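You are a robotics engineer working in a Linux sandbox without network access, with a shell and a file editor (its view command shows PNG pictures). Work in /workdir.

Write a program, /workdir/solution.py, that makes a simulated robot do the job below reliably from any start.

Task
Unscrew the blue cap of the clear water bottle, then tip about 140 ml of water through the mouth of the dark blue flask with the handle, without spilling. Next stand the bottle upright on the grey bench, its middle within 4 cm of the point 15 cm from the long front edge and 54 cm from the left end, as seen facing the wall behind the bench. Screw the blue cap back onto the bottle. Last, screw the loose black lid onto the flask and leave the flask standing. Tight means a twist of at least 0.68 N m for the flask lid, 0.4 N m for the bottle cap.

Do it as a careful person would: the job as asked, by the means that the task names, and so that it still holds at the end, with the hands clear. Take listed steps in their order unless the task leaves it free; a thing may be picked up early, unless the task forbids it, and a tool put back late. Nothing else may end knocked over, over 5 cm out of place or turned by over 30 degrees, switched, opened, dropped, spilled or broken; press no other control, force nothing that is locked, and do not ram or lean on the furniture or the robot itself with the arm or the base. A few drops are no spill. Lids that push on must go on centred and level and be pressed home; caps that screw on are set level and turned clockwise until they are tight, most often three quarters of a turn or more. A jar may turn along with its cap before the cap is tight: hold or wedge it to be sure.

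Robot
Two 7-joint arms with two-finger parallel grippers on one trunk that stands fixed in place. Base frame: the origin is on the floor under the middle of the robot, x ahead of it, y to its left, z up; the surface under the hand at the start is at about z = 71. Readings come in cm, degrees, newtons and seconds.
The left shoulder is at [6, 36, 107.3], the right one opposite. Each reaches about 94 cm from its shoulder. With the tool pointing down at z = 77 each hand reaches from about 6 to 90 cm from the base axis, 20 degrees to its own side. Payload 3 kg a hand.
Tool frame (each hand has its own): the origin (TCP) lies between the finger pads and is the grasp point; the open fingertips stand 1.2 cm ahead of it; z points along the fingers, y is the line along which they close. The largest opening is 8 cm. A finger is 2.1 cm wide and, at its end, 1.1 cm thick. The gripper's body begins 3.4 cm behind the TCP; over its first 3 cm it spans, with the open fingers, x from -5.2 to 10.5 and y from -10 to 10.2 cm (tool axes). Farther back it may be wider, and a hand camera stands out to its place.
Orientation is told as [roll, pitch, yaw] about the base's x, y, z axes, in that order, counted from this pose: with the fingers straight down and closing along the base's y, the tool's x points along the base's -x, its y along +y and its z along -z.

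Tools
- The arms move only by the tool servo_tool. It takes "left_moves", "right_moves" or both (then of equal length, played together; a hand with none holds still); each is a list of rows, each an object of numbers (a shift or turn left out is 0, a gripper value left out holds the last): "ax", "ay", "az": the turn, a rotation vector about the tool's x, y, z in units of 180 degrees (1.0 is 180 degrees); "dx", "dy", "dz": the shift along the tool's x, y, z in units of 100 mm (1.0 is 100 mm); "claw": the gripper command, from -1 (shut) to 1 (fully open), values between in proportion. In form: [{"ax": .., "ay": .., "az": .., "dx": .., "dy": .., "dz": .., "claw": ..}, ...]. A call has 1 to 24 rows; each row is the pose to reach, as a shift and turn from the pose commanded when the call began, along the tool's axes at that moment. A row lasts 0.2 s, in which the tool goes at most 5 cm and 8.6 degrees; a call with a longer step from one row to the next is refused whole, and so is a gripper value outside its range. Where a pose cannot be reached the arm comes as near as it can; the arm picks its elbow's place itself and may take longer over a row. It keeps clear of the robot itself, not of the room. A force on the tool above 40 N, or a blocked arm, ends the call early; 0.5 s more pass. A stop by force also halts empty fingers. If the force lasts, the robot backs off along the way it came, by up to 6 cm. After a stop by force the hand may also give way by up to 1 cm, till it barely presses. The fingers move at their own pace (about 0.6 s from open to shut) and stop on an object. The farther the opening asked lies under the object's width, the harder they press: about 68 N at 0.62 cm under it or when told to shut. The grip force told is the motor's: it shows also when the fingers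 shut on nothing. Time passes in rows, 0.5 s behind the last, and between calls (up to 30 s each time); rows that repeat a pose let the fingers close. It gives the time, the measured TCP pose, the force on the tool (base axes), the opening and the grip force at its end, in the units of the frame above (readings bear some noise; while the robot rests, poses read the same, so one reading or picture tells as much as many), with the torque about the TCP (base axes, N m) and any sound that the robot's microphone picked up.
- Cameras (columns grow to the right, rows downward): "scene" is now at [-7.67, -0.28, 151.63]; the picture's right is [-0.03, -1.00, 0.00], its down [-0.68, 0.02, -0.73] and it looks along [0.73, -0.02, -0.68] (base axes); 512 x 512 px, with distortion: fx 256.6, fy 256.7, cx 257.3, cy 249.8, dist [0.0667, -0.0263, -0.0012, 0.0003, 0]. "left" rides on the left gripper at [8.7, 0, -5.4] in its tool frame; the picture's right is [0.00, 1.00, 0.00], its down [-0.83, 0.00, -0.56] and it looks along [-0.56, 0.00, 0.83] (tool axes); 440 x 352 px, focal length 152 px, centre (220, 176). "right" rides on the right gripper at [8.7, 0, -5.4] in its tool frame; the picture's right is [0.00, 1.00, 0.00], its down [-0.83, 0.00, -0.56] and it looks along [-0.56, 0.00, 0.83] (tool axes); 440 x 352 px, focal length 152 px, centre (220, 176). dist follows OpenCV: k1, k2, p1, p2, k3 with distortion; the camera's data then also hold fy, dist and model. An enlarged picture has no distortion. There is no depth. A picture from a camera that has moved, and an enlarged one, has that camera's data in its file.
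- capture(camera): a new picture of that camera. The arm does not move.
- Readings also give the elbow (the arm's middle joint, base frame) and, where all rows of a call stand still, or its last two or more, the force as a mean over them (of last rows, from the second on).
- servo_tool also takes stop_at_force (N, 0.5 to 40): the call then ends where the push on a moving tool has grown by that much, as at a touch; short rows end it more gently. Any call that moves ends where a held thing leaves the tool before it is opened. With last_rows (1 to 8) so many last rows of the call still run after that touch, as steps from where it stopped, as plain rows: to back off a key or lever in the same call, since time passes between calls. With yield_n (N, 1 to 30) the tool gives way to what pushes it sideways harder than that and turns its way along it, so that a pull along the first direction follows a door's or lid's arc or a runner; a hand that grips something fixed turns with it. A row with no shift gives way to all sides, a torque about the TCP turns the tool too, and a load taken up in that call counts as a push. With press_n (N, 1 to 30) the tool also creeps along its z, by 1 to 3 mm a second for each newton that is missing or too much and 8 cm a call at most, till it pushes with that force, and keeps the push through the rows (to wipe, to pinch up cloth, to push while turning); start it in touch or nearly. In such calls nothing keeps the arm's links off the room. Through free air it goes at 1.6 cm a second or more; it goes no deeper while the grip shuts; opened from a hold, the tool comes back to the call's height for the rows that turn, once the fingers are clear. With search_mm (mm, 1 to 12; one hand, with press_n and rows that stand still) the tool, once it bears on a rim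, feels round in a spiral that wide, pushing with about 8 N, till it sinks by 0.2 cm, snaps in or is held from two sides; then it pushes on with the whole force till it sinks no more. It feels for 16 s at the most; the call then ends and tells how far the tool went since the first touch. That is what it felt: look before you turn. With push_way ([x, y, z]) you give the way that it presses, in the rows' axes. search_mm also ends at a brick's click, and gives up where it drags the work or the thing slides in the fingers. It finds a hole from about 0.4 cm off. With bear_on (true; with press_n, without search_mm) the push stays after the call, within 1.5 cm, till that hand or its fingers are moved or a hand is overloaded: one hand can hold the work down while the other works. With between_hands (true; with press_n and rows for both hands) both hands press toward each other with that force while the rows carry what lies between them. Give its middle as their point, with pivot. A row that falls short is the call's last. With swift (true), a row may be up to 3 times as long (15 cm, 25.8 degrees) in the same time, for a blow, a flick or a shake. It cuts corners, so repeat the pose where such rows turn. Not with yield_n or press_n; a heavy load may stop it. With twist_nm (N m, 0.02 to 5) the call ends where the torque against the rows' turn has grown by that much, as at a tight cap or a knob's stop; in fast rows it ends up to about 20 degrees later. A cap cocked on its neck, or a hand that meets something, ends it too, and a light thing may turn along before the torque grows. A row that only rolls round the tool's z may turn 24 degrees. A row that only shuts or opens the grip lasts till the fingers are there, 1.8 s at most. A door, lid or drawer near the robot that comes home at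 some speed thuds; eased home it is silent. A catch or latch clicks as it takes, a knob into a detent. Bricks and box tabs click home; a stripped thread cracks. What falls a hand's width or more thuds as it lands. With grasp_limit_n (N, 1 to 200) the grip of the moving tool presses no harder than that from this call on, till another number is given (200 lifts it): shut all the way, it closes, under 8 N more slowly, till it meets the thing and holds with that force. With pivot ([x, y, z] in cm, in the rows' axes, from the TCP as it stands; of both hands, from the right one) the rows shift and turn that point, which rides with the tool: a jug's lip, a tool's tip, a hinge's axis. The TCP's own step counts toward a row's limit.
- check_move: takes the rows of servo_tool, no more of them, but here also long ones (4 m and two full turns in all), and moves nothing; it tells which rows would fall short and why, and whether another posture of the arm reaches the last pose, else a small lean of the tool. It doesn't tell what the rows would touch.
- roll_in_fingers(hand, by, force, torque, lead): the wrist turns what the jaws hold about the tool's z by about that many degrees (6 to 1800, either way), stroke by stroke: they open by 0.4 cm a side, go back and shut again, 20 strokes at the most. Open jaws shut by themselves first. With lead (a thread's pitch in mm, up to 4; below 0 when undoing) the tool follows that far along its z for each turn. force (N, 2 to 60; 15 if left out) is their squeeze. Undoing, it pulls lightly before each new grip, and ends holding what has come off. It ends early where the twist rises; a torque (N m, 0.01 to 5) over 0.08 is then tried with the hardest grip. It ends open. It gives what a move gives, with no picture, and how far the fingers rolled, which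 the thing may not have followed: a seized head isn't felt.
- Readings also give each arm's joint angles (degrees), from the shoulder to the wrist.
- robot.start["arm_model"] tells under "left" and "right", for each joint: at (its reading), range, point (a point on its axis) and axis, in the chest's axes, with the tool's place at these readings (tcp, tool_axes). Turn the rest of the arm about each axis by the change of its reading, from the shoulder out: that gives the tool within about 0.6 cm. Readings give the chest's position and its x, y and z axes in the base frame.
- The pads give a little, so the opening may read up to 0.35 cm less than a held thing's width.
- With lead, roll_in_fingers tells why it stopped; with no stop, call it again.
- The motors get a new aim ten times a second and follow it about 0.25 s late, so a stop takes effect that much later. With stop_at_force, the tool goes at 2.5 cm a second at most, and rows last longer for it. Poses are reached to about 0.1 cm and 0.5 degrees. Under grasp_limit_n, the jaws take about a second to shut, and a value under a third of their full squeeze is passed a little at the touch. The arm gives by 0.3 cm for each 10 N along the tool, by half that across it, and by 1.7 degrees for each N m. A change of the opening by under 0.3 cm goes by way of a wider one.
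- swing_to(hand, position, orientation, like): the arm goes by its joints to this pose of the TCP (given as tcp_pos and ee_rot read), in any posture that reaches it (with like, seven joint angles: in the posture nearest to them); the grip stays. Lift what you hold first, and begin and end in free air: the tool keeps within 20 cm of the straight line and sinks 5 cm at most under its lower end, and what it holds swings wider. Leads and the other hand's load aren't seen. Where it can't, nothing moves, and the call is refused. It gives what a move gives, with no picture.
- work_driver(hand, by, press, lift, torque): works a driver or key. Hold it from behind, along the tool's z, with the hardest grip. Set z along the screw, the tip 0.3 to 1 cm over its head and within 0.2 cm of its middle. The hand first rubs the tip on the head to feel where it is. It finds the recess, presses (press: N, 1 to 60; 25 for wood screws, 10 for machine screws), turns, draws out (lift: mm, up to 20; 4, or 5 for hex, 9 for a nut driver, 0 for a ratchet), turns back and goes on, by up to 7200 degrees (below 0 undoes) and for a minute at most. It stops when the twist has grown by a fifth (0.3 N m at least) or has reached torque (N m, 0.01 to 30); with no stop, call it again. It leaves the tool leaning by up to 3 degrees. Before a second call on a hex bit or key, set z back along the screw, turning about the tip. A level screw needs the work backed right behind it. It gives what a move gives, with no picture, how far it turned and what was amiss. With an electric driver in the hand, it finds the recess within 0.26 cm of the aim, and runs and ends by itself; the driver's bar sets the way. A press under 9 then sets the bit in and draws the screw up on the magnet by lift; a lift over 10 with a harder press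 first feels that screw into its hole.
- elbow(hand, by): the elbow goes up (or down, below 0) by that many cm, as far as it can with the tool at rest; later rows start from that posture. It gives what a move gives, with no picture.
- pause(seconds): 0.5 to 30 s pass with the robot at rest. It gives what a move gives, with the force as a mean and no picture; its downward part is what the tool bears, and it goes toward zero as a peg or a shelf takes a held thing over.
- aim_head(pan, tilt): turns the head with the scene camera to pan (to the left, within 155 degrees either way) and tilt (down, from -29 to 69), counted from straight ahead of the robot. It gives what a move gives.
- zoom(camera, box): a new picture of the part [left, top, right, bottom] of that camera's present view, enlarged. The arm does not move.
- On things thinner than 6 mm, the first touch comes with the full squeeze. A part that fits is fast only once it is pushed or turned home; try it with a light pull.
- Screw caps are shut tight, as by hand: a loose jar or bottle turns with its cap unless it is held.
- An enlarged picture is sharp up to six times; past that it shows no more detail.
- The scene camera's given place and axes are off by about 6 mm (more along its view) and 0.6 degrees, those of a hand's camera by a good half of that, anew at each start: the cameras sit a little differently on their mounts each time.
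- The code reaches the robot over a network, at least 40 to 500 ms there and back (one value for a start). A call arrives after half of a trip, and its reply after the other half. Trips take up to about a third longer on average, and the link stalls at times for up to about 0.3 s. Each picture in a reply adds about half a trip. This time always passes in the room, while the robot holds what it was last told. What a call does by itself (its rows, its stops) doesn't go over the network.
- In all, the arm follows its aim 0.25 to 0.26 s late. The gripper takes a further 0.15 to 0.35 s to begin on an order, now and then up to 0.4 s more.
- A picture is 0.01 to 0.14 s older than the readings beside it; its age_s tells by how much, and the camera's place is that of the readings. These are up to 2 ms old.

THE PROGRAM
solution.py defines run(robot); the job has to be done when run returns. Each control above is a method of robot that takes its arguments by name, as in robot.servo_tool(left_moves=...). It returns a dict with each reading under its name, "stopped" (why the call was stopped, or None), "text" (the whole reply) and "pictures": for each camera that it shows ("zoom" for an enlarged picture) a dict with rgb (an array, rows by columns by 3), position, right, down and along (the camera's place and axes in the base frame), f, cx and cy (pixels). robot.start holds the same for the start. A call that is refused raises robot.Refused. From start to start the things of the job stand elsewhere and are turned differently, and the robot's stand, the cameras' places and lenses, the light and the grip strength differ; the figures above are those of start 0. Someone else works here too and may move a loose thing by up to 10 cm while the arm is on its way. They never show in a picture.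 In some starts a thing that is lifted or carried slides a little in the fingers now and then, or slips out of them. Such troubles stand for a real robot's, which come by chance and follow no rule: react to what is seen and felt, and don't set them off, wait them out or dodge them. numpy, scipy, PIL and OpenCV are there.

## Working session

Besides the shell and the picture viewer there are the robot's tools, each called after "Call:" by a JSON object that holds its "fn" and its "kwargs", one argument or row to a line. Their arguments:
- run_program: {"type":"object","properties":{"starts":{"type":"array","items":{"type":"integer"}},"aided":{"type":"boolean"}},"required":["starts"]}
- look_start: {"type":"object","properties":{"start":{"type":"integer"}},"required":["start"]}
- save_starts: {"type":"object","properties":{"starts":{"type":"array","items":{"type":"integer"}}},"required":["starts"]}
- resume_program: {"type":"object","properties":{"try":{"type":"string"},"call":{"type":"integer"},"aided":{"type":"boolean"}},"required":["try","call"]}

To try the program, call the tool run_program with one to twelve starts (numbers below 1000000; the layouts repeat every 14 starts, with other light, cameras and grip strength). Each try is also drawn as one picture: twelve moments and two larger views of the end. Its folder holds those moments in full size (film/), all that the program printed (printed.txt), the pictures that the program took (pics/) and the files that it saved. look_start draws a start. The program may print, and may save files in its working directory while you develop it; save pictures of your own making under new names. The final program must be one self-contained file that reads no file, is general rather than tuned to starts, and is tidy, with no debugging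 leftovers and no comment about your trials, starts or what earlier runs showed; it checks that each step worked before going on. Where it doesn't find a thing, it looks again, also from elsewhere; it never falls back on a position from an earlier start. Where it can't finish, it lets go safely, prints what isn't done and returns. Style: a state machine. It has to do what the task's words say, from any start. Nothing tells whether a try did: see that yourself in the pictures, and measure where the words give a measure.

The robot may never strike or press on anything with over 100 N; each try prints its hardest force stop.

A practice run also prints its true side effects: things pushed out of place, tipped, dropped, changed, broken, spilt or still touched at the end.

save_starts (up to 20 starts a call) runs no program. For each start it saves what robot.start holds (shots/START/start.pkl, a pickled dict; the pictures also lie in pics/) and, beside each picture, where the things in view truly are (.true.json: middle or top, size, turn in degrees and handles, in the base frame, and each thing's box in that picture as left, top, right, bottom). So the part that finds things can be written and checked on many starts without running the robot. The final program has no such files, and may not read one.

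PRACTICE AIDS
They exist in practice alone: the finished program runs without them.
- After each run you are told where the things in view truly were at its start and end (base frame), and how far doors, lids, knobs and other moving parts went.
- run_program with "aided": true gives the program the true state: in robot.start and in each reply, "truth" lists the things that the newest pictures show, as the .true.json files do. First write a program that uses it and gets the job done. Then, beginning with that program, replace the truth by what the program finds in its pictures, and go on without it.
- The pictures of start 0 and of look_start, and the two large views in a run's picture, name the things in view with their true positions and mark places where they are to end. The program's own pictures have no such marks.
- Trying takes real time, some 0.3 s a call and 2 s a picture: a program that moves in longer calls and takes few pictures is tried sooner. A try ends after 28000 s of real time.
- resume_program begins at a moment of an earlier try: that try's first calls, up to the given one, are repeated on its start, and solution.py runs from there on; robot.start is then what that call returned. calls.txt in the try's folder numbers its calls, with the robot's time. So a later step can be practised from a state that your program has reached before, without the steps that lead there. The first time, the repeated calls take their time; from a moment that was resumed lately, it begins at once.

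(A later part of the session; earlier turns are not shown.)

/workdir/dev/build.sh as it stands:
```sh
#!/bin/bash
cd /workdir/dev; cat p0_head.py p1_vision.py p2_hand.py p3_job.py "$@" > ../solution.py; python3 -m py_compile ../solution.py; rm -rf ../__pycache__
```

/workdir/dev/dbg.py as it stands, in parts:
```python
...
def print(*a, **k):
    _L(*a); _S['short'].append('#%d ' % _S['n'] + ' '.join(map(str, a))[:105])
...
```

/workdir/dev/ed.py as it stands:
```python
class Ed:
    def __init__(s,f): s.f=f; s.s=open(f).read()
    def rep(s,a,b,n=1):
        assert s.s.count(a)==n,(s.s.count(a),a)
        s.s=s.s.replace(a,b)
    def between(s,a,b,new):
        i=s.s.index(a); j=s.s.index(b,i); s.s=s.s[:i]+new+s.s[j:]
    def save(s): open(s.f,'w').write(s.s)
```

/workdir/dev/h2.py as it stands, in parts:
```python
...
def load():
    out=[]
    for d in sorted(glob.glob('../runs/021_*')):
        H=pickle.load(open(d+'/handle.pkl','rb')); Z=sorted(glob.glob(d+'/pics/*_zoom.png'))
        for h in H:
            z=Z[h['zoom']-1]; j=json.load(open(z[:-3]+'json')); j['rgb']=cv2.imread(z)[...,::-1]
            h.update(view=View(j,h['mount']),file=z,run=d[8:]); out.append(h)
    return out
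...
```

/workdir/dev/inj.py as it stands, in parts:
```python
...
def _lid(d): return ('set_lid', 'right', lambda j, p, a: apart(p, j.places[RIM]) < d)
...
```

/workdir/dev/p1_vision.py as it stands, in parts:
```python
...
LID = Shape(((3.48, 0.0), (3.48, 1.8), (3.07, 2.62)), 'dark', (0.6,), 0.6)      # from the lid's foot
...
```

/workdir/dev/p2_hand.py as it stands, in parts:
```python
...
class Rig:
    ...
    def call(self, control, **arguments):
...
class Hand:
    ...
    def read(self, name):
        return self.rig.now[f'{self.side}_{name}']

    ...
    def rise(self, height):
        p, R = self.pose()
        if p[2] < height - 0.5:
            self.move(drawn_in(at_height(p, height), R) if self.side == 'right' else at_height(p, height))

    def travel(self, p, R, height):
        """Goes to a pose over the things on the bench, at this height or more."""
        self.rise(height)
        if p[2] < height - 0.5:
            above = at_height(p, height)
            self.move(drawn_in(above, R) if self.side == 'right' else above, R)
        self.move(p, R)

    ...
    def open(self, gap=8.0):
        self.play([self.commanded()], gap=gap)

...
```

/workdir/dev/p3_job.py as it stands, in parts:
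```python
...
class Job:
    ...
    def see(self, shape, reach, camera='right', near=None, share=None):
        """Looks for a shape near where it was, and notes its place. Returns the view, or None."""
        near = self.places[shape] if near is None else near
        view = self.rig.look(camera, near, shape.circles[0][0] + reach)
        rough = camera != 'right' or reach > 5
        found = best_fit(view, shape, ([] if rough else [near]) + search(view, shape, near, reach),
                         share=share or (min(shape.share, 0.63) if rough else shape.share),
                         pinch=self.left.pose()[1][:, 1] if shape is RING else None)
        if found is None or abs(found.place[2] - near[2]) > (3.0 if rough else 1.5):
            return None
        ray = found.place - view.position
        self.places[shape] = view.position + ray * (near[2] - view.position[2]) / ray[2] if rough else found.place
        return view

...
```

View /workdir/runs/022_start404/film.png

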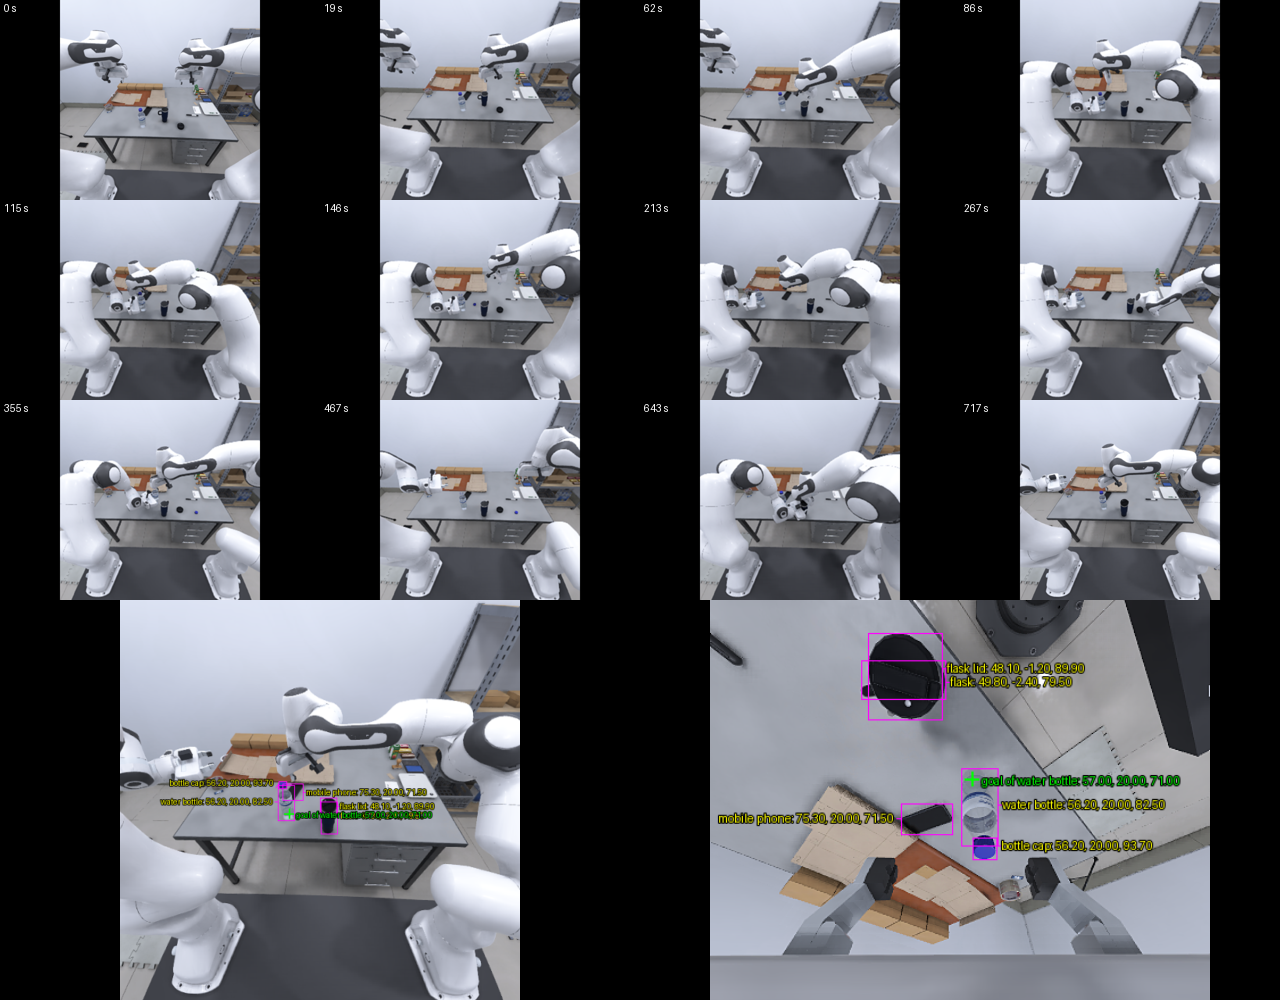

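```bash
cd /workdir; python3 - <<'E'
import pickle,numpy as np,glob
np.set_printoptions(precision=0,suppress=True,linewidth=200)
for d in sorted(glob.glob('runs/022_*')):
    T=pickle.load(open(d+'/trace.pkl','rb')); Q=np.array([t['q']['right'] for t in T if 'q' in t]); L=np.array([t['q']['left'] for t in T if 'q' in t])
    print(d[-3:],'R',Q.min(0),Q.max(0),'L',L.min(0),L.max(0))
s=pickle.load(open('shots/0/start.pkl','rb')); print(s['arm_model']['right']['range'])
E
cat dev/inj.py dev/plan2.py; for s in 17 18; do echo == $s; sed -n '/lid has left/,$p' runs/020_start$s/log.txt | cut -c1-150 | head -48; done
```

```text
400 R [   0.  -28.  -27.   52.  -33.   22. -168.] [ 57.  60.  38. 134.   8.  82.  90.] L [ -15.  -21.  -24.  118.   -4.   63. -180.] [ 20.  45.  10. 159. 140. 106.  42.]
401 R [   5.  -30.  -33.   52.  -33.   17. -166.] [ 62.  55.  42. 134.   9.  80.  90.] L [ -19.  -30.  -20.  119.   -3.   58. -188.] [ 17.  41.  18. 168. 147. 105.  41.]
402 R [ -23.  -40.  -55.   53.  -30.   16. -167.] [ 87.  66.  52. 134.  28.  84.  83.] L [ -21.  -20.  -18.  116.   -3.   60. -181.] [ 20.  46.  18. 154. 144. 105.  41.]
403 R [ -11.  -34.  -39.   62.  -31.   13. -180.] [ 72.  52.  45. 152.  30.  77.  91.] L [ -17.  -24.  -22.  118.   -4.   61. -182.] [ 25.  44.  14. 161. 143. 106.  40.]
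404 R [  -9.  -81. -134.   64.  -91.  -26. -176.] [164.  57.  32. 155.  48.  97.  91.] L [ -19.  -24.  -20.  114.   -4.   59. -186.] [ 21.  43.  20. 163. 146. 105.  41.]
405 R [   9.  -32.  -36.   54.  -25.   21. -179.] [ 63.  54.  32. 152.  14.  80.  87.] L [ -18.  -29.  -22.  117.   -3.   58. -182.] [ 23.  44.  16. 155. 144. 105.  41.]
406 R [  -4.  -31.  -35.   54.  -18.   19. -178.] [ 60.  56.  28. 142.  18.  82.  88.] L [ -20.  -25.  -19.  113.   -3.   55. -182.] [ 25.  47.  22. 151. 148. 105.  42.]
407 R [  -2.  -30.  -32.   62.  -28.   18. -169.] [ 58.  49.  38. 134.  10.  76.  89.] L [ -18.  -13.  -21.  113.   -3.   57. -179.] [ 29.  45.  17. 148. 146. 105.  41.]
408 R [  -4.  -29.  -28.   62.  -34.   15. -179.] [ 56.  50.  46. 145.   6.  77.  91.] L [ -17.  -22.  -23.  118.   -3.   61. -183.] [ 24.  42.  14. 161. 143. 106.  41.]
409 R [   3.  -31.  -34.   52.  -26.   15. -177.] [ 62.  55.  31. 141.  10.  78.  89.] L [ -21.  -21.  -19.  119.   -3.   62. -184.] [ 20.  44.  19. 160. 142. 105.  41.]
410 R [   2.  -30.  -32.   58.  -35.   12. -178.] [ 63.  52.  43. 140.   8.  79.  91.] L [ -23.  -36.  -26.  113.   -2.   60. -191.] [ 15.  39.  23. 173. 142. 104.  41.]
411 R [ -28.  -27.  -42.   51.  -33.    5. -171.] [ 64.  74.  54. 134.  12.  83.  91.] L [ -22.  -12.  -20.   81.   -3.   52. -172.] [ 20.  60.  13. 140. 143. 105.  47.]
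[[-164.0, 164.0], [-99.0, 99.0], [-164.0, 164.0], [6.0, 174.0], [-164.0, 164.0], [-33.0, 179.0], [-209.0, 119.0]]

# ======== staged drops (development only)
_LAY = [(65.5,16.9),(55.3,15.5),(51.4,18.8),(61.1,18.4),(49.1,24.4),(66.4,20.5),(60.1,20.2),(68.3,20.7),(54.2,25.0),(46.9,24.2),(63.7,18.1),(48.6,18.7),(54.4,20.8),(53.0,21.6)]
_call2 = Rig.call
def _state():
    w = [f.name for f in _tb.extract_stack() if f.name in Job.__dict__ and f.name != 'run']
    return w[0] if w else ''
def _inj_call(self, control, **a):
    j = _S['job']
    if control == 'servo_tool' and j and _S.get('plan'):
        st = _state(); side = 'right' if 'right_moves' in a else 'left'; h = self.hands[side]; rows = a[side + '_moves']
        for ev in _S['plan']:
            if ev[0] != st or ev[1] != side or not h.holds(2, 7.5) or 'claw' in rows[0]: continue
            p0, R0 = h.pose(); P = [p0 + R0 @ [r[k] * 10 for k in ('dx', 'dy', 'dz')] for r in rows]
            ks = [k for k, p in enumerate(P) if ev[2](j, p, a)]
            if not ks: continue
            _S['plan'].remove(ev); k = ks[0]; g = min(h.read('finger_gap') + 0.9, 8.0)
            rr = [dict(r) for r in rows[:k + 1]]; rr += [dict(rr[-1]) for _ in range(2)]
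            for r in rr[k:]: r['claw'] = g / 4 - 1
            _call2(self, 'servo_tool', **{side + '_moves': rr[:24]}); _call2(self, 'pause', seconds=1.0)
            r = _call2(self, 'servo_tool', **{side + '_moves': [dict(claw=-1.0)]})
            _call2(self, 'capture', camera='right')
            t = _S['T'].get({'cap': 'bottle cap', 'lid': 'flask lid'}.get(st[-3:], 'water bottle' if side == 'left' else 'flask'), {})
            print('STAGED', st, 'at', _v(P[k]), 'gap', r[side + '_finger_gap'], '->', t.get('centre'), t.get('tilt'))
            r = dict(r); r['stopped'] = 'the held thing left the tool'; return r
    return _call2(self, control, **a)
Rig.call = _inj_call
def _out(d): return ('park_cap', 'right', lambda j, p, a: apart(p, j.bottle()) > d)
def _back(d): return ('set_cap', 'right', lambda j, p, a: apart(p, j.bottle()) < d)
def _lid(d): return ('set_lid', 'right', lambda j, p, a: apart(p, j.places[RIM]) < d)
_lift = ('unscrew_cap', 'right', lambda j, p, a: a.get('stop_at_force') == 6 and p[2] > 96)
_desc = ('park_cap', 'right', lambda j, p, a: p[2] < 88)
_lidup = ('set_lid', 'right', lambda j, p, a: p[2] > 85)
_b1 = ('lift_bottle', 'left', lambda j, p, a: apart(p, j.places[RING]) > 5)
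_b2 = ('stand_bottle', 'left', lambda j, p, a: apart(p, j.goal) < 8)
_fl = ('move_flask', 'right', lambda j, p, a: apart(p, j.places[RIM]) > 2)
def _body(job):
    sv = job.survey
    def survey():
        r = sv(); lay = int(np.argmin([apart(job.bottle(), q) for q in _LAY])); _S['plan'] = list(_PLANS.get(lay, []))
        if 'skip' in _S['plan']:
            _S['plan'].remove('skip'); job.done |= {OPEN, POUR, STAND, RECAP}; job.poured = 140
        return r
    job.survey = survey
    job.run()
_PLANS = {0: [_lift, _back(12)], 1: ['skip', _lidup, _lid(0.5)], 2: [_out(5), _back(0.5)], 3: ['skip', _lid(9), _lid(2.5)],
          4: ['skip', _lid(5), _lid(0.5)], 5: ['skip', _lid(7), _lid(1.3)], 6: [_b1, _back(2.5)], 7: [_out(10), _lid(0.3)],
          8: [_out(14), _b2], 9: ['skip', _lid(3.5), _lid(12)], 10: [_out(3.5), _back(7)], 11: ['skip', _lid(1), _lid(2)]}
== 17
The lid has left the hand.
79 t112 find_lid>free_right R1  [49.89,-7.54,92.94] y122 l0.4 F[-0.15,0.16,-0.11] T0.01 g7.96/0 
80 t114 find_lid>free_right R4  [49.77,-7.76,99.47] y122 l0.4 F[-0.2,0.3,-1.1] T-0.02 g7.96/0 
81 t115 find_lid>hover R3  [49.80,-7.62,102.49] y123 l0.2 F[-0.3,-0.8,-0.2] T0.01 g7.96/0 
   82 z32 see lid NONE yaw -90.0 tilt 0 true [53.70,-18.10,90.70]
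83 t119 find_lid>hover R14  [49.94,-7.56,102.50] y213 l0.1 F[-0.4,-1.4,0.5] T0.00 g7.96/0 
   84 z33 see lid NONE yaw -90.0 tilt 0 true [53.70,-18.10,90.70]
85 t124 find_lid>hover R13  [49.87,-7.56,102.48] y119 l0.0 F[-0.1,0.2,0.3] T-0.03 g7.96/0 
86 t126 find_lid>hover R12  [49.84,-7.54,102.42] y33 l0.1 F[-1.3,1.1,0.1] T-0.01 g7.96/0 
   87 z34 see lid NONE yaw -90.0 tilt 0 true [53.70,-18.10,90.70]
88 t131 find_lid>hover R14  [49.92,-7.57,102.53] y-57 l0.0 F[-0.4,0.2,0.3] T0.00 g7.96/0 
   89 z35 see lid NONE yaw -90.0 tilt 0 true [53.70,-18.10,90.70]
90 t133 make_way>open_left L1  [46.78,-0.37,83.46] az-65 t179.7 F[0.02,-0.29,0.05] T-0.01 g7.98/0 
91 t135 make_way>free_left L7  [42.61,8.86,83.39] az-65 t179.7 F[-0.8,-0.8,0.0] T0.02 g7.98/0 
92 t138 make_way>go_to_lookout R10  [48.02,-32.02,114.10] y-0 l0.1 F[-0.3,0.1,1.2] T0.00 g7.96/0 
93 t140 make_way>free_left L8  [42.56,8.82,107.97] az-65 t179.8 F[-0.3,-0.4,0.2] T0.01 g7.98/0 
94 t143 make_way>free_left L11  [54.15,45.90,107.98] az-65 t179.8 F[-0.5,-0.2,-0.4] T-0.04 g7.98/0 
95 t147 make_way>hover R18  [50.97,-9.27,99.39] y123 l0.3 F[-0.7,0.6,0.3] T-0.01 g7.96/0 
   96 z36 see lid NONE yaw -90.0 tilt 0 true [53.70,-18.10,90.70]
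   97 z37 see lid NONE yaw -90.0 tilt 0 true [53.70,-18.10,90.70]
   98 z38 see lid NONE yaw -90.0 tilt 0 true [53.70,-18.10,90.70]
99 t153 make_way>go_to_lookout R18  [47.96,-32.06,113.90] y-0 l0.3 F[-0.7,0.1,-0.1] T0.00 g7.96/0 
   100 z39 see lid NONE yaw -90.0 tilt 0 true [53.70,-18.10,90.70]
   101 z40 see lid [50.13,15.40,71.34] s0.69 a0.0 yaw -90.0 tilt 0 ERR [-3.57,33.50,-19.36]
Trying "make_way" anew: the lid was not where it had been.
102 t160 make_way>hover R20  [51.58,14.43,99.26] y140 l0.1 F[0.7,-0.3,-0.6] T0.00 g7.96/0 
   103 z41 see lid NONE yaw -90.0 tilt 0 true [53.70,-18.10,90.70]
   104 z42 see lid NONE yaw -90.0 tilt 0 true [53.70,-18.10,90.70]
   105 z43 see lid NONE yaw -90.0 tilt 0 true [53.70,-18.10,90.70]
106 t167 make_way>go_to_lookout R20  [47.69,-32.10,113.98] y0 l0.4 F[-0.6,-0.4,0.4] T0.02 g7.96/0 
   107 z44 see lid NONE yaw -90.0 tilt 0 true [53.70,-18.10,90.70]
   108 z45 see lid NONE yaw -90.0 tilt 0 true [53.70,-18.10,90.70]
   109 z46 see lid NONE yaw -90.0 tilt 0 true [53.70,-18.10,90.70]
110 t172 make_way>go_to_lookout R7  [58.37,-13.91,117.81] y0 l0.4 F[-0.7,0.3,0.1] T-0.02 g7.96/0 
   111 z47 see lid NONE yaw -90.0 tilt 0 true [53.70,-18.10,90.70]
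   112 z48 see lid NONE yaw -90.0 tilt 0 true [53.70,-18.10,90.70]
   113 z49 see lid NONE yaw -90.0 tilt 0 true [53.70,-18.10,90.70]
114 t177 make_way>go_to_lookout R10  [37.70,-41.92,111.93] y0 l0.2 F[0.2,0.0,0.8] T-0.01 g7.96/0 
   115 z50 see lid NONE yaw -90.0 tilt 0 true [53.70,-18.10,90.70]
   116 z51 see lid NONE yaw -90.0 tilt 0 true [53.70,-18.10,90.70]
   117 z52 see lid NONE yaw -90.0 tilt 0 true [53.70,-18.10,90.70]
Giving up: the lid is nowhere to be seen.
Not done: screw the lid onto the flask.
== 18
The lid has left the hand.
76 t118 find_lid>free_right R1  [44.46,1.28,92.64] y133 l0.5 F[0.1,-0.01,-0.01] T-0.04 g7.99/0 
77 t120 find_lid>free_right R4  [44.55,1.11,99.43] y133 l0.3 F[0.3,0.6,0.6] T-0.01 g7.99/0 
78 t121 find_lid>hover R3  [44.63,1.14,102.55] y134 l0.3 F[-0.1,0.2,0.3] T0.01 g7.99/0 
   79 z30 see lid NONE yaw 154.0 tilt 180 true [54.30,-11.70,71.00]
   80 z31 see lid NONE yaw 154.0 tilt 180 true [54.30,-11.70,71.00]
81 t127 find_lid>hover R14  [44.50,1.28,102.53] y224 l0.5 F[0.5,-0.2,0.3] T0.00 g7.99/0 
   82 z32 see lid [54.20,-11.79,72.12] s0.96 a0.0 yaw 154.0 tilt 180 ERR [-0.10,-0.09,1.12]
83 t130 take_lid>hover R13  [43.77,4.46,99.50] y137 l0.4 F[0.0,0.1,0.8] T0.01 g7.99/0 
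84 t132 take_lid>hover R3  [43.66,4.57,96.92] y137 l0.2 F[0.6,-0.5,-1.0] T-0.01 g7.99/0 
   85 z33 see flask [43.70,4.52,88.06] s1.00 a0.0 yaw -96.0 tilt 0 ERR [-0.02,-0.07,0.06]
86 t133 take_lid>hover R3  [43.60,4.54,99.55] y137 l0.2 F[-0.4,-0.9,0.0] T-0.03 g7.99/0 
87 t136 take_lid>hover R7  [55.17,-14.23,99.35] y116 l0.2 F[-0.3,-0.6,0.8] T-0.02 g7.99/0 
   88 z34 see lid [54.20,-11.53,72.54] s0.92 a0.0 yaw 154.0 tilt 180 ERR [-0.10,0.17,1.54]
   89 z35 see lid [54.17,-11.47,72.35] s0.92 a0.0 yaw 154.0 tilt 180 ERR [-0.13,0.23,1.35]
   90 z36 see lid [54.20,-11.53,72.54] s0.92 a0.0 yaw 154.0 tilt 180 ERR [-0.10,0.17,1.54]
   91 z37 see lid [54.86,-9.95,70.79] s0.97 a0.0 yaw 154.0 tilt 180 ERR [0.56,1.75,-0.21]
Trying "take_lid" anew: the lid was not where it had been.
92 t141 take_lid>hover R7  [43.81,4.30,99.70] y137 l0.2 F[0.4,0.4,-0.3] T0.01 g7.99/0 
93 t142 take_lid>hover R3  [43.76,4.65,96.95] y137 l0.2 F[0.6,0.0,0.2] T-0.02 g7.99/0 
   94 z38 see flask [43.66,4.51,88.05] s1.00 a0.0 yaw -96.0 tilt 0 ERR [-0.05,-0.08,0.05]
95 t144 take_lid>hover R3  [43.73,4.67,99.40] y137 l0.2 F[0.3,0.2,-0.3] T0.00 g7.99/0 
96 t146 take_lid>hover R7  [55.55,-11.52,99.00] y118 l0.3 F[0.4,-0.4,0.3] T-0.02 g7.99/0 
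   97 z39 see lid [54.16,-11.54,72.50] s0.92 a0.0 yaw 154.0 tilt 180 ERR [-0.14,0.16,1.50]
98 t147 take_lid>pick_up R1  [55.53,-11.52,99.00] y118 l0.2 F[-0.16,-0.04,-0.33] T0.00 g7.99/0 
99 t149 take_lid>hover R3  [54.22,-11.53,99.65] y117 l0.3 F[0.0,-0.4,-0.2] T0.00 g7.99/0 
100 t150 take_lid>hover R5  [53.82,-11.57,86.72] y117 l0.4 F[-0.8,0.4,0.6] T0.01 g7.99/0 
   101 z40 see lid [54.14,-11.51,72.46] s0.90 a0.0 yaw 154.0 tilt 180 ERR [-0.16,0.19,1.46]
102 t155 take_lid>reach_down R6 stop=8 [54.40,-11.76,78.86] y117 l0.3 F[0.2,-0.4,0.6] T0.04 g7.99/0 
   103 z41 see lid [54.12,-11.52,72.54] s0.61 a0.0 yaw 154.0 tilt 180 ERR [-0.18,0.18,1.54]
104 t158 take_lid>reach_down R5 stop=8 [54.11,-11.39,74.27] y117 l0.2 F[-0.2,0.0,-0.6] T0.00 g7.99/0 
105 t160 take_lid>reach_down R1 gras=60.0 [54.11,-11.38,74.29] y117 l0.2 F[-0.14,-0.07,-0.11] T-0.01 g6.86/61 
106 t162 set_lid>set_on R7  [54.15,-11.29,92.66] y117 l0.2 F[-0.3,0.2,-0.2] T-0.02 g6.86/62 
107 t164 set_lid>set_on R9  [43.68,4.59,92.63] y137 l0.2 F[-0.01,0.02,-0.32] T0.02 g7.78/0 
108 t166 set_lid>set_on L0 seco=1.0 [43.57,4.70,83.48] az-55 t179.8 F[0.16,0.32,0.12] T-0.01 g6.61/13 
109 t168 set_lid>set_on R1  [43.68,4.60,92.63] y137 l0.2 F[0.13,-0.19,0.05] T-0.04 g0.00/47 
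STAGED set_lid at [43.59,4.66,92.66] gap 0.0 -> [43.9, 4.3, 89.3] 165
Trying "set_lid" anew: the held thing left the tool.
The lid has left the hand.
111 t170 find_lid>free_right R1  [43.68,4.60,92.63] y137 l0.2 F[0.05,-0.09,0.18] T0.02 g8.01/0 
112 t171 find_lid>free_right R4  [43.48,4.77,99.56] y137 l0.2 F[0.3,-0.5,0.1] T0.03 g8.01/0 
113 t172 find_lid>hover R3  [43.55,4.56,102.45] y137 l0.3 F[0.2,0.4,0.3] T0.02 g8.01/0 
   114 z42 see lid NONE yaw 174.0 tilt 165 true [43.90,4.30,87.50]
   115 z43 see lid NONE yaw 174.0 tilt 165 true [43.90,4.30,87.50]
116 t178 find_lid>hover R14  [43.59,4.51,102.60] y227 l0.1 F[0.8,0.1,0.7] T-0.04 g8.01/0 
   117 z44 see lid NONE yaw 174.0 tilt 165 true [43.90,4.30,87.50]
   118 z45 see lid [43.62,4.51,88.59] s0.63 a0.0 yaw 174.0 tilt 165 ERR [-0.28,0.21,1.19]
119 t183 find_lid>hover R14  [43.59,4.44,99.47] y137 l0.2 F[-0.2,0.4,-0.5] T0.03 g8.01/0 
```

```bash
cd /workdir; for d in runs/022_*; do echo "== ${d: -3}"; grep -A2 "NONE" $d/log.txt | grep " see " | cut -c1-70 | head -12 | tr '\n' ';'; echo; done; python3 - <<'E'
import pickle,numpy as np,glob
np.set_printoptions(precision=1,suppress=True,linewidth=200)
for d in sorted(glob.glob('/workdir/runs/022_*')):
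    T=pickle.load(open(d+'/trace.pkl','rb')); last={}; o=[]
    for t in T:
        if t.get('fit') and t['name'] in('flask','lid','bottle','cap') and 'hinge' not in t['options']:
            p=t['fit'][0]; n=t['name']
            if n in last and np.hypot(*(p-last[n])[:2])>2.5: o.append('%s:%s %.0f'%(t['who'],n,np.hypot(*(p-last[n])[:2])))
            last[n]=p
    print(d[-3:],o)
E
```

```text
== 400

== 401

== 402
   106 z36 see open bottle NONE ;
== 403
   133 z44 see cap NONE ;   135 z45 see cap NONE ;   138 z46 see cap NONE ;   140 z47 see cap NONE ;   145 z48 see cap NONE ;   146 z49 see cap NONE ;   147 z50 see cap NONE ;   149 z51 see cap NONE ;   150 z52 see cap [63.04,-6.71,72.05] s1.00 a0.0 ;
== 404
   71 z25 see cap NONE ;   73 z26 see cap NONE ;   76 z27 see cap NONE ;   78 z28 see cap NONE ;   83 z29 see cap NONE ;   84 z30 see cap NONE ;   85 z31 see cap [60.92,9.33,71.96] s1.00 a0.0 ;
== 405

== 406

== 407

== 408

== 409

== 410

== 411

400 ['move_flask>see:flask 9', 'screw_cap>see:bottle 7', 'screw_lid>see:lid 18']
401 ['move_flask>see:flask 18', 'screw_cap>see:bottle 9', 'screw_lid>see:lid 17']
402 ['calibrate>see:flask 3', 'move_flask>see:flask 19', 'screw_cap>see:bottle 3', 'screw_lid>see:lid 18']
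403 ['move_flask>see:flask 3', 'make_way>see:cap 4', 'screw_cap>see:bottle 9', 'screw_lid>see:lid 18']
404 ['move_flask>see:flask 13', 'make_way>see:flask 7', 'turn_cap_over>see:cap 45', 'move_flask>see:flask 7', 'screw_lid>see:lid 18']
405 ['move_flask>see:flask 6', 'screw_cap>see:bottle 8', 'screw_lid>see:lid 18']
406 ['move_flask>see:flask 9', 'screw_cap>see:bottle 4', 'screw_lid>see:lid 18']
407 ['move_flask>see:flask 12', 'screw_cap>see:bottle 7', 'screw_lid>see:lid 18']
408 ['move_flask>see:flask 3', 'screw_cap>see:bottle 6', 'screw_lid>see:lid 18']
409 ['move_flask>see:flask 6', 'screw_cap>see:bottle 4', 'screw_lid>see:lid 18']
410 ['move_flask>see:flask 7', 'screw_cap>see:bottle 4', 'screw_lid>see:lid 17']
411 ['move_flask>see:flask 10', 'screw_cap>see:bottle 9', 'screw_lid>see:lid 17']
```

```bash
cd /workdir; grep -h "STAGED" runs/0[12]*/log.txt | cut -c1-110; for s in 019_start5 020_start21 022_start403 022_start404; do echo $s; grep -A14 "has left the hand" runs/$s/log.txt | grep "see cap" | cut -c1-120| head -3; done; grep -c turn_cap_over runs/022_start403/log.txt; sed -n '/^126 /,/^131 /p' runs/022_start403/log.txt | cut -c1-200
```

```text
STAGED unscrew_cap at [65.38,16.88,96.34] gap 0.0 -> [65.4, 16.9, 94.0] 0
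STAGED park_cap at [56.83,11.43,99.40] gap 0.0 -> [84.4, -5.3, 71.7] 180
STAGED park_cap at [54.01,10.97,99.44] gap 0.02 -> [56.0, 7.9, 71.7] 0
STAGED park_cap at [61.73,1.08,99.46] gap 0.0 -> [61.8, -2.6, 71.7] 0
STAGED move_flask at [48.99,4.34,88.04] gap 6.5 -> [47.2, 4.5, 79.5] 0
STAGED park_cap at [57.55,-4.64,87.18] gap 0.0 -> [57.4, -4.4, 71.7] 0
STAGED set_cap at [52.18,25.57,97.30] gap 0.0 -> [52.5, 24.5, 94.0] 43
STAGED park_cap at [70.22,12.84,99.48] gap 0.01 -> [68.5, 14.3, 71.7] 180
STAGED lift_bottle at [76.80,41.49,83.85] gap 6.04 -> [76.9, 41.0, 82.5] 0
STAGED lift_bottle at [60.51,14.46,84.05] gap 6.13 -> [60.5, 15.0, 82.5] 0
STAGED set_cap at [57.06,18.76,97.11] gap 0.0 -> [48.3, 7.3, 71.7] 0
STAGED move_flask at [71.02,1.96,87.82] gap 6.55 -> [72.6, 1.1, 79.5] 1
STAGED set_cap at [77.66,10.93,97.52] gap 0.0 -> [77.1, 12.2, 71.7] 0
STAGED park_cap at [62.17,6.47,99.46] gap 0.02 -> [63.0, 3.7, 71.7] 0
STAGED unscrew_cap at [47.01,24.24,96.21] gap 0.0 -> [46.9, 24.1, 94.0] 0
STAGED park_cap at [64.08,12.21,99.42] gap 0.01 -> [63.4, 12.6, 71.7] 0
STAGED park_cap at [51.21,10.36,99.59] gap 0.01 -> [51.1, 10.6, 71.7] 0
STAGED unscrew_cap at [65.44,16.88,96.03] gap 0.0 -> [65.4, 16.8, 94.0] 0
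STAGED set_cap at [63.53,7.17,97.27] gap 0.01 -> [63.4, 8.1, 71.7] 0
STAGED park_cap at [55.00,10.96,99.48] gap 0.01 -> [55.5, 10.1, 71.7] 0
STAGED set_cap at [56.70,19.75,96.86] gap 0.01 -> [59.5, 13.0, 71.7] 180
STAGED set_lid at [49.61,-7.78,92.81] gap 0.0 -> [53.7, -18.1, 92.5] 0
STAGED set_lid at [44.63,1.16,92.66] gap 0.03 -> [54.3, -11.7, 72.8] 180
STAGED set_lid at [43.59,4.66,92.66] gap 0.0 -> [43.9, 4.3, 89.3] 165
STAGED lift_bottle at [60.66,14.43,84.09] gap 6.14 -> [60.6, 14.5, 82.5] 0
STAGED set_cap at [56.72,18.64,96.98] gap 0.0 -> [55.1, 10.5, 71.7] 0
STAGED park_cap at [69.49,7.19,99.64] gap 0.01 -> [70.6, 6.5, 71.7] 0
STAGED set_lid at [69.35,-1.09,92.82] gap 1.69 -> [69.4, -1.0, 90.3] 0
STAGED park_cap at [62.62,9.24,99.53] gap 0.02 -> [64.1, 6.8, 71.7] 0
STAGED stand_bottle at [63.78,19.21,84.23] gap 5.94 -> [64.4, 18.0, 82.5] 0
STAGED park_cap at [64.96,12.65,99.45] gap 0.0 -> [65.9, 9.6, 71.7] 0
STAGED set_cap at [60.80,14.79,97.05] gap 0.0 -> [57.7, -2.0, 71.7] 180
STAGED park_cap at [53.32,10.84,99.51] gap 0.01 -> [80.2, 2.6, 72.8] 115
019_start5
020_start21
   83 z27 see cap [70.53,6.54,72.05] s1.00 a0.0 yaw 91.0 tilt 0 ERR [-0.07,0.04,-0.35]
   168 z54 see cap [73.02,-28.72,72.29] s1.00 a0.0 yaw 138.0 tilt 0 ERR [0.02,0.08,-0.11]
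022_start403
   133 z44 see cap NONE 
   135 z45 see cap NONE 
   138 z46 see cap NONE 
022_start404
   71 z25 see cap NONE 
   73 z26 see cap NONE 
   76 z27 see cap NONE 
0
126 t271 take_cap>reach_down R5 stop=8 [63.50,-10.58,72.39] y114 l0.4 F[0.9,0.5,0.5] T-0.02 g5.79/0 
127 t272 take_cap>reach_down R1 gras=60.0 [63.50,-10.57,72.39] y114 l0.4 F[0.01,-0.15,0.11] T0.02 g3.16/56 
128 t274 set_cap>set_on R8  [63.42,-10.71,96.79] y114 l0.5 F[-0.3,-0.8,-0.1] T0.02 g3.16/57 
129 t276 set_cap>set_on R9  [59.32,9.45,96.63] y129 l0.8 F[-1.0,1.2,-0.3] T0.04 g0.00/52 STOP row 7 (right hand): the held thing left the tool; the commanded pose is now the measured one heard: thud
Trying "set_cap" anew: stopped in row 7 (right hand): the held thing left the tool; the commanded pose is now the measured one.
The cap has left the hand.
130 t278 find_cap>free_right R1  [59.54,9.21,96.66] y129 l0.5 F[-0.08,0.13,-0.16] T0.01 g8.00/0 
131 t279 find_cap>free_right R3  [59.62,9.30,99.50] y129 l0.5 F[0.3,0.0,-0.9] T-0.01 g8.00/0 
```

```bash
cd /workdir/dev; python3 - <<'E'
from ed import Ed
e=Ed('p2_hand.py')
e.rep('''        self.rise(height)
        if p[2] < height - 0.5:
''','''        self.rise(height)
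        if abs(self.read('joint angles')[2]) > 60:      # the elbow has sunk to the side
            self.rig.call('elbow', hand=self.side, by=30)
        if p[2] < height - 0.5:
''')
e.save()
e=Ed('p3_job.py')
e.rep("if found is None or abs(found.place[2] - near[2]) > (3.0 if rough else 1.5):","if found is None or abs(found.place[2] - near[2]) > (3.0 if rough else 2.0 if shape is LID else 1.5):")
e.save()
E
cat > plan3.py <<'E'
_PLANS = {0: [_lid(15)], 1: [_lid(12)], 2: [_lid(9)], 3: [_lid(14)], 4: [_lid(16)], 5: [_lid(11)], 6: [_lidup], 7: [_lid(7)],
          8: [_lid(13)], 9: [_lid(10)], 10: [_lid(8)], 13: [_lid(6)]}
E
./build.sh dbg.py inj.py plan3.py
```

```text
(no output)
```

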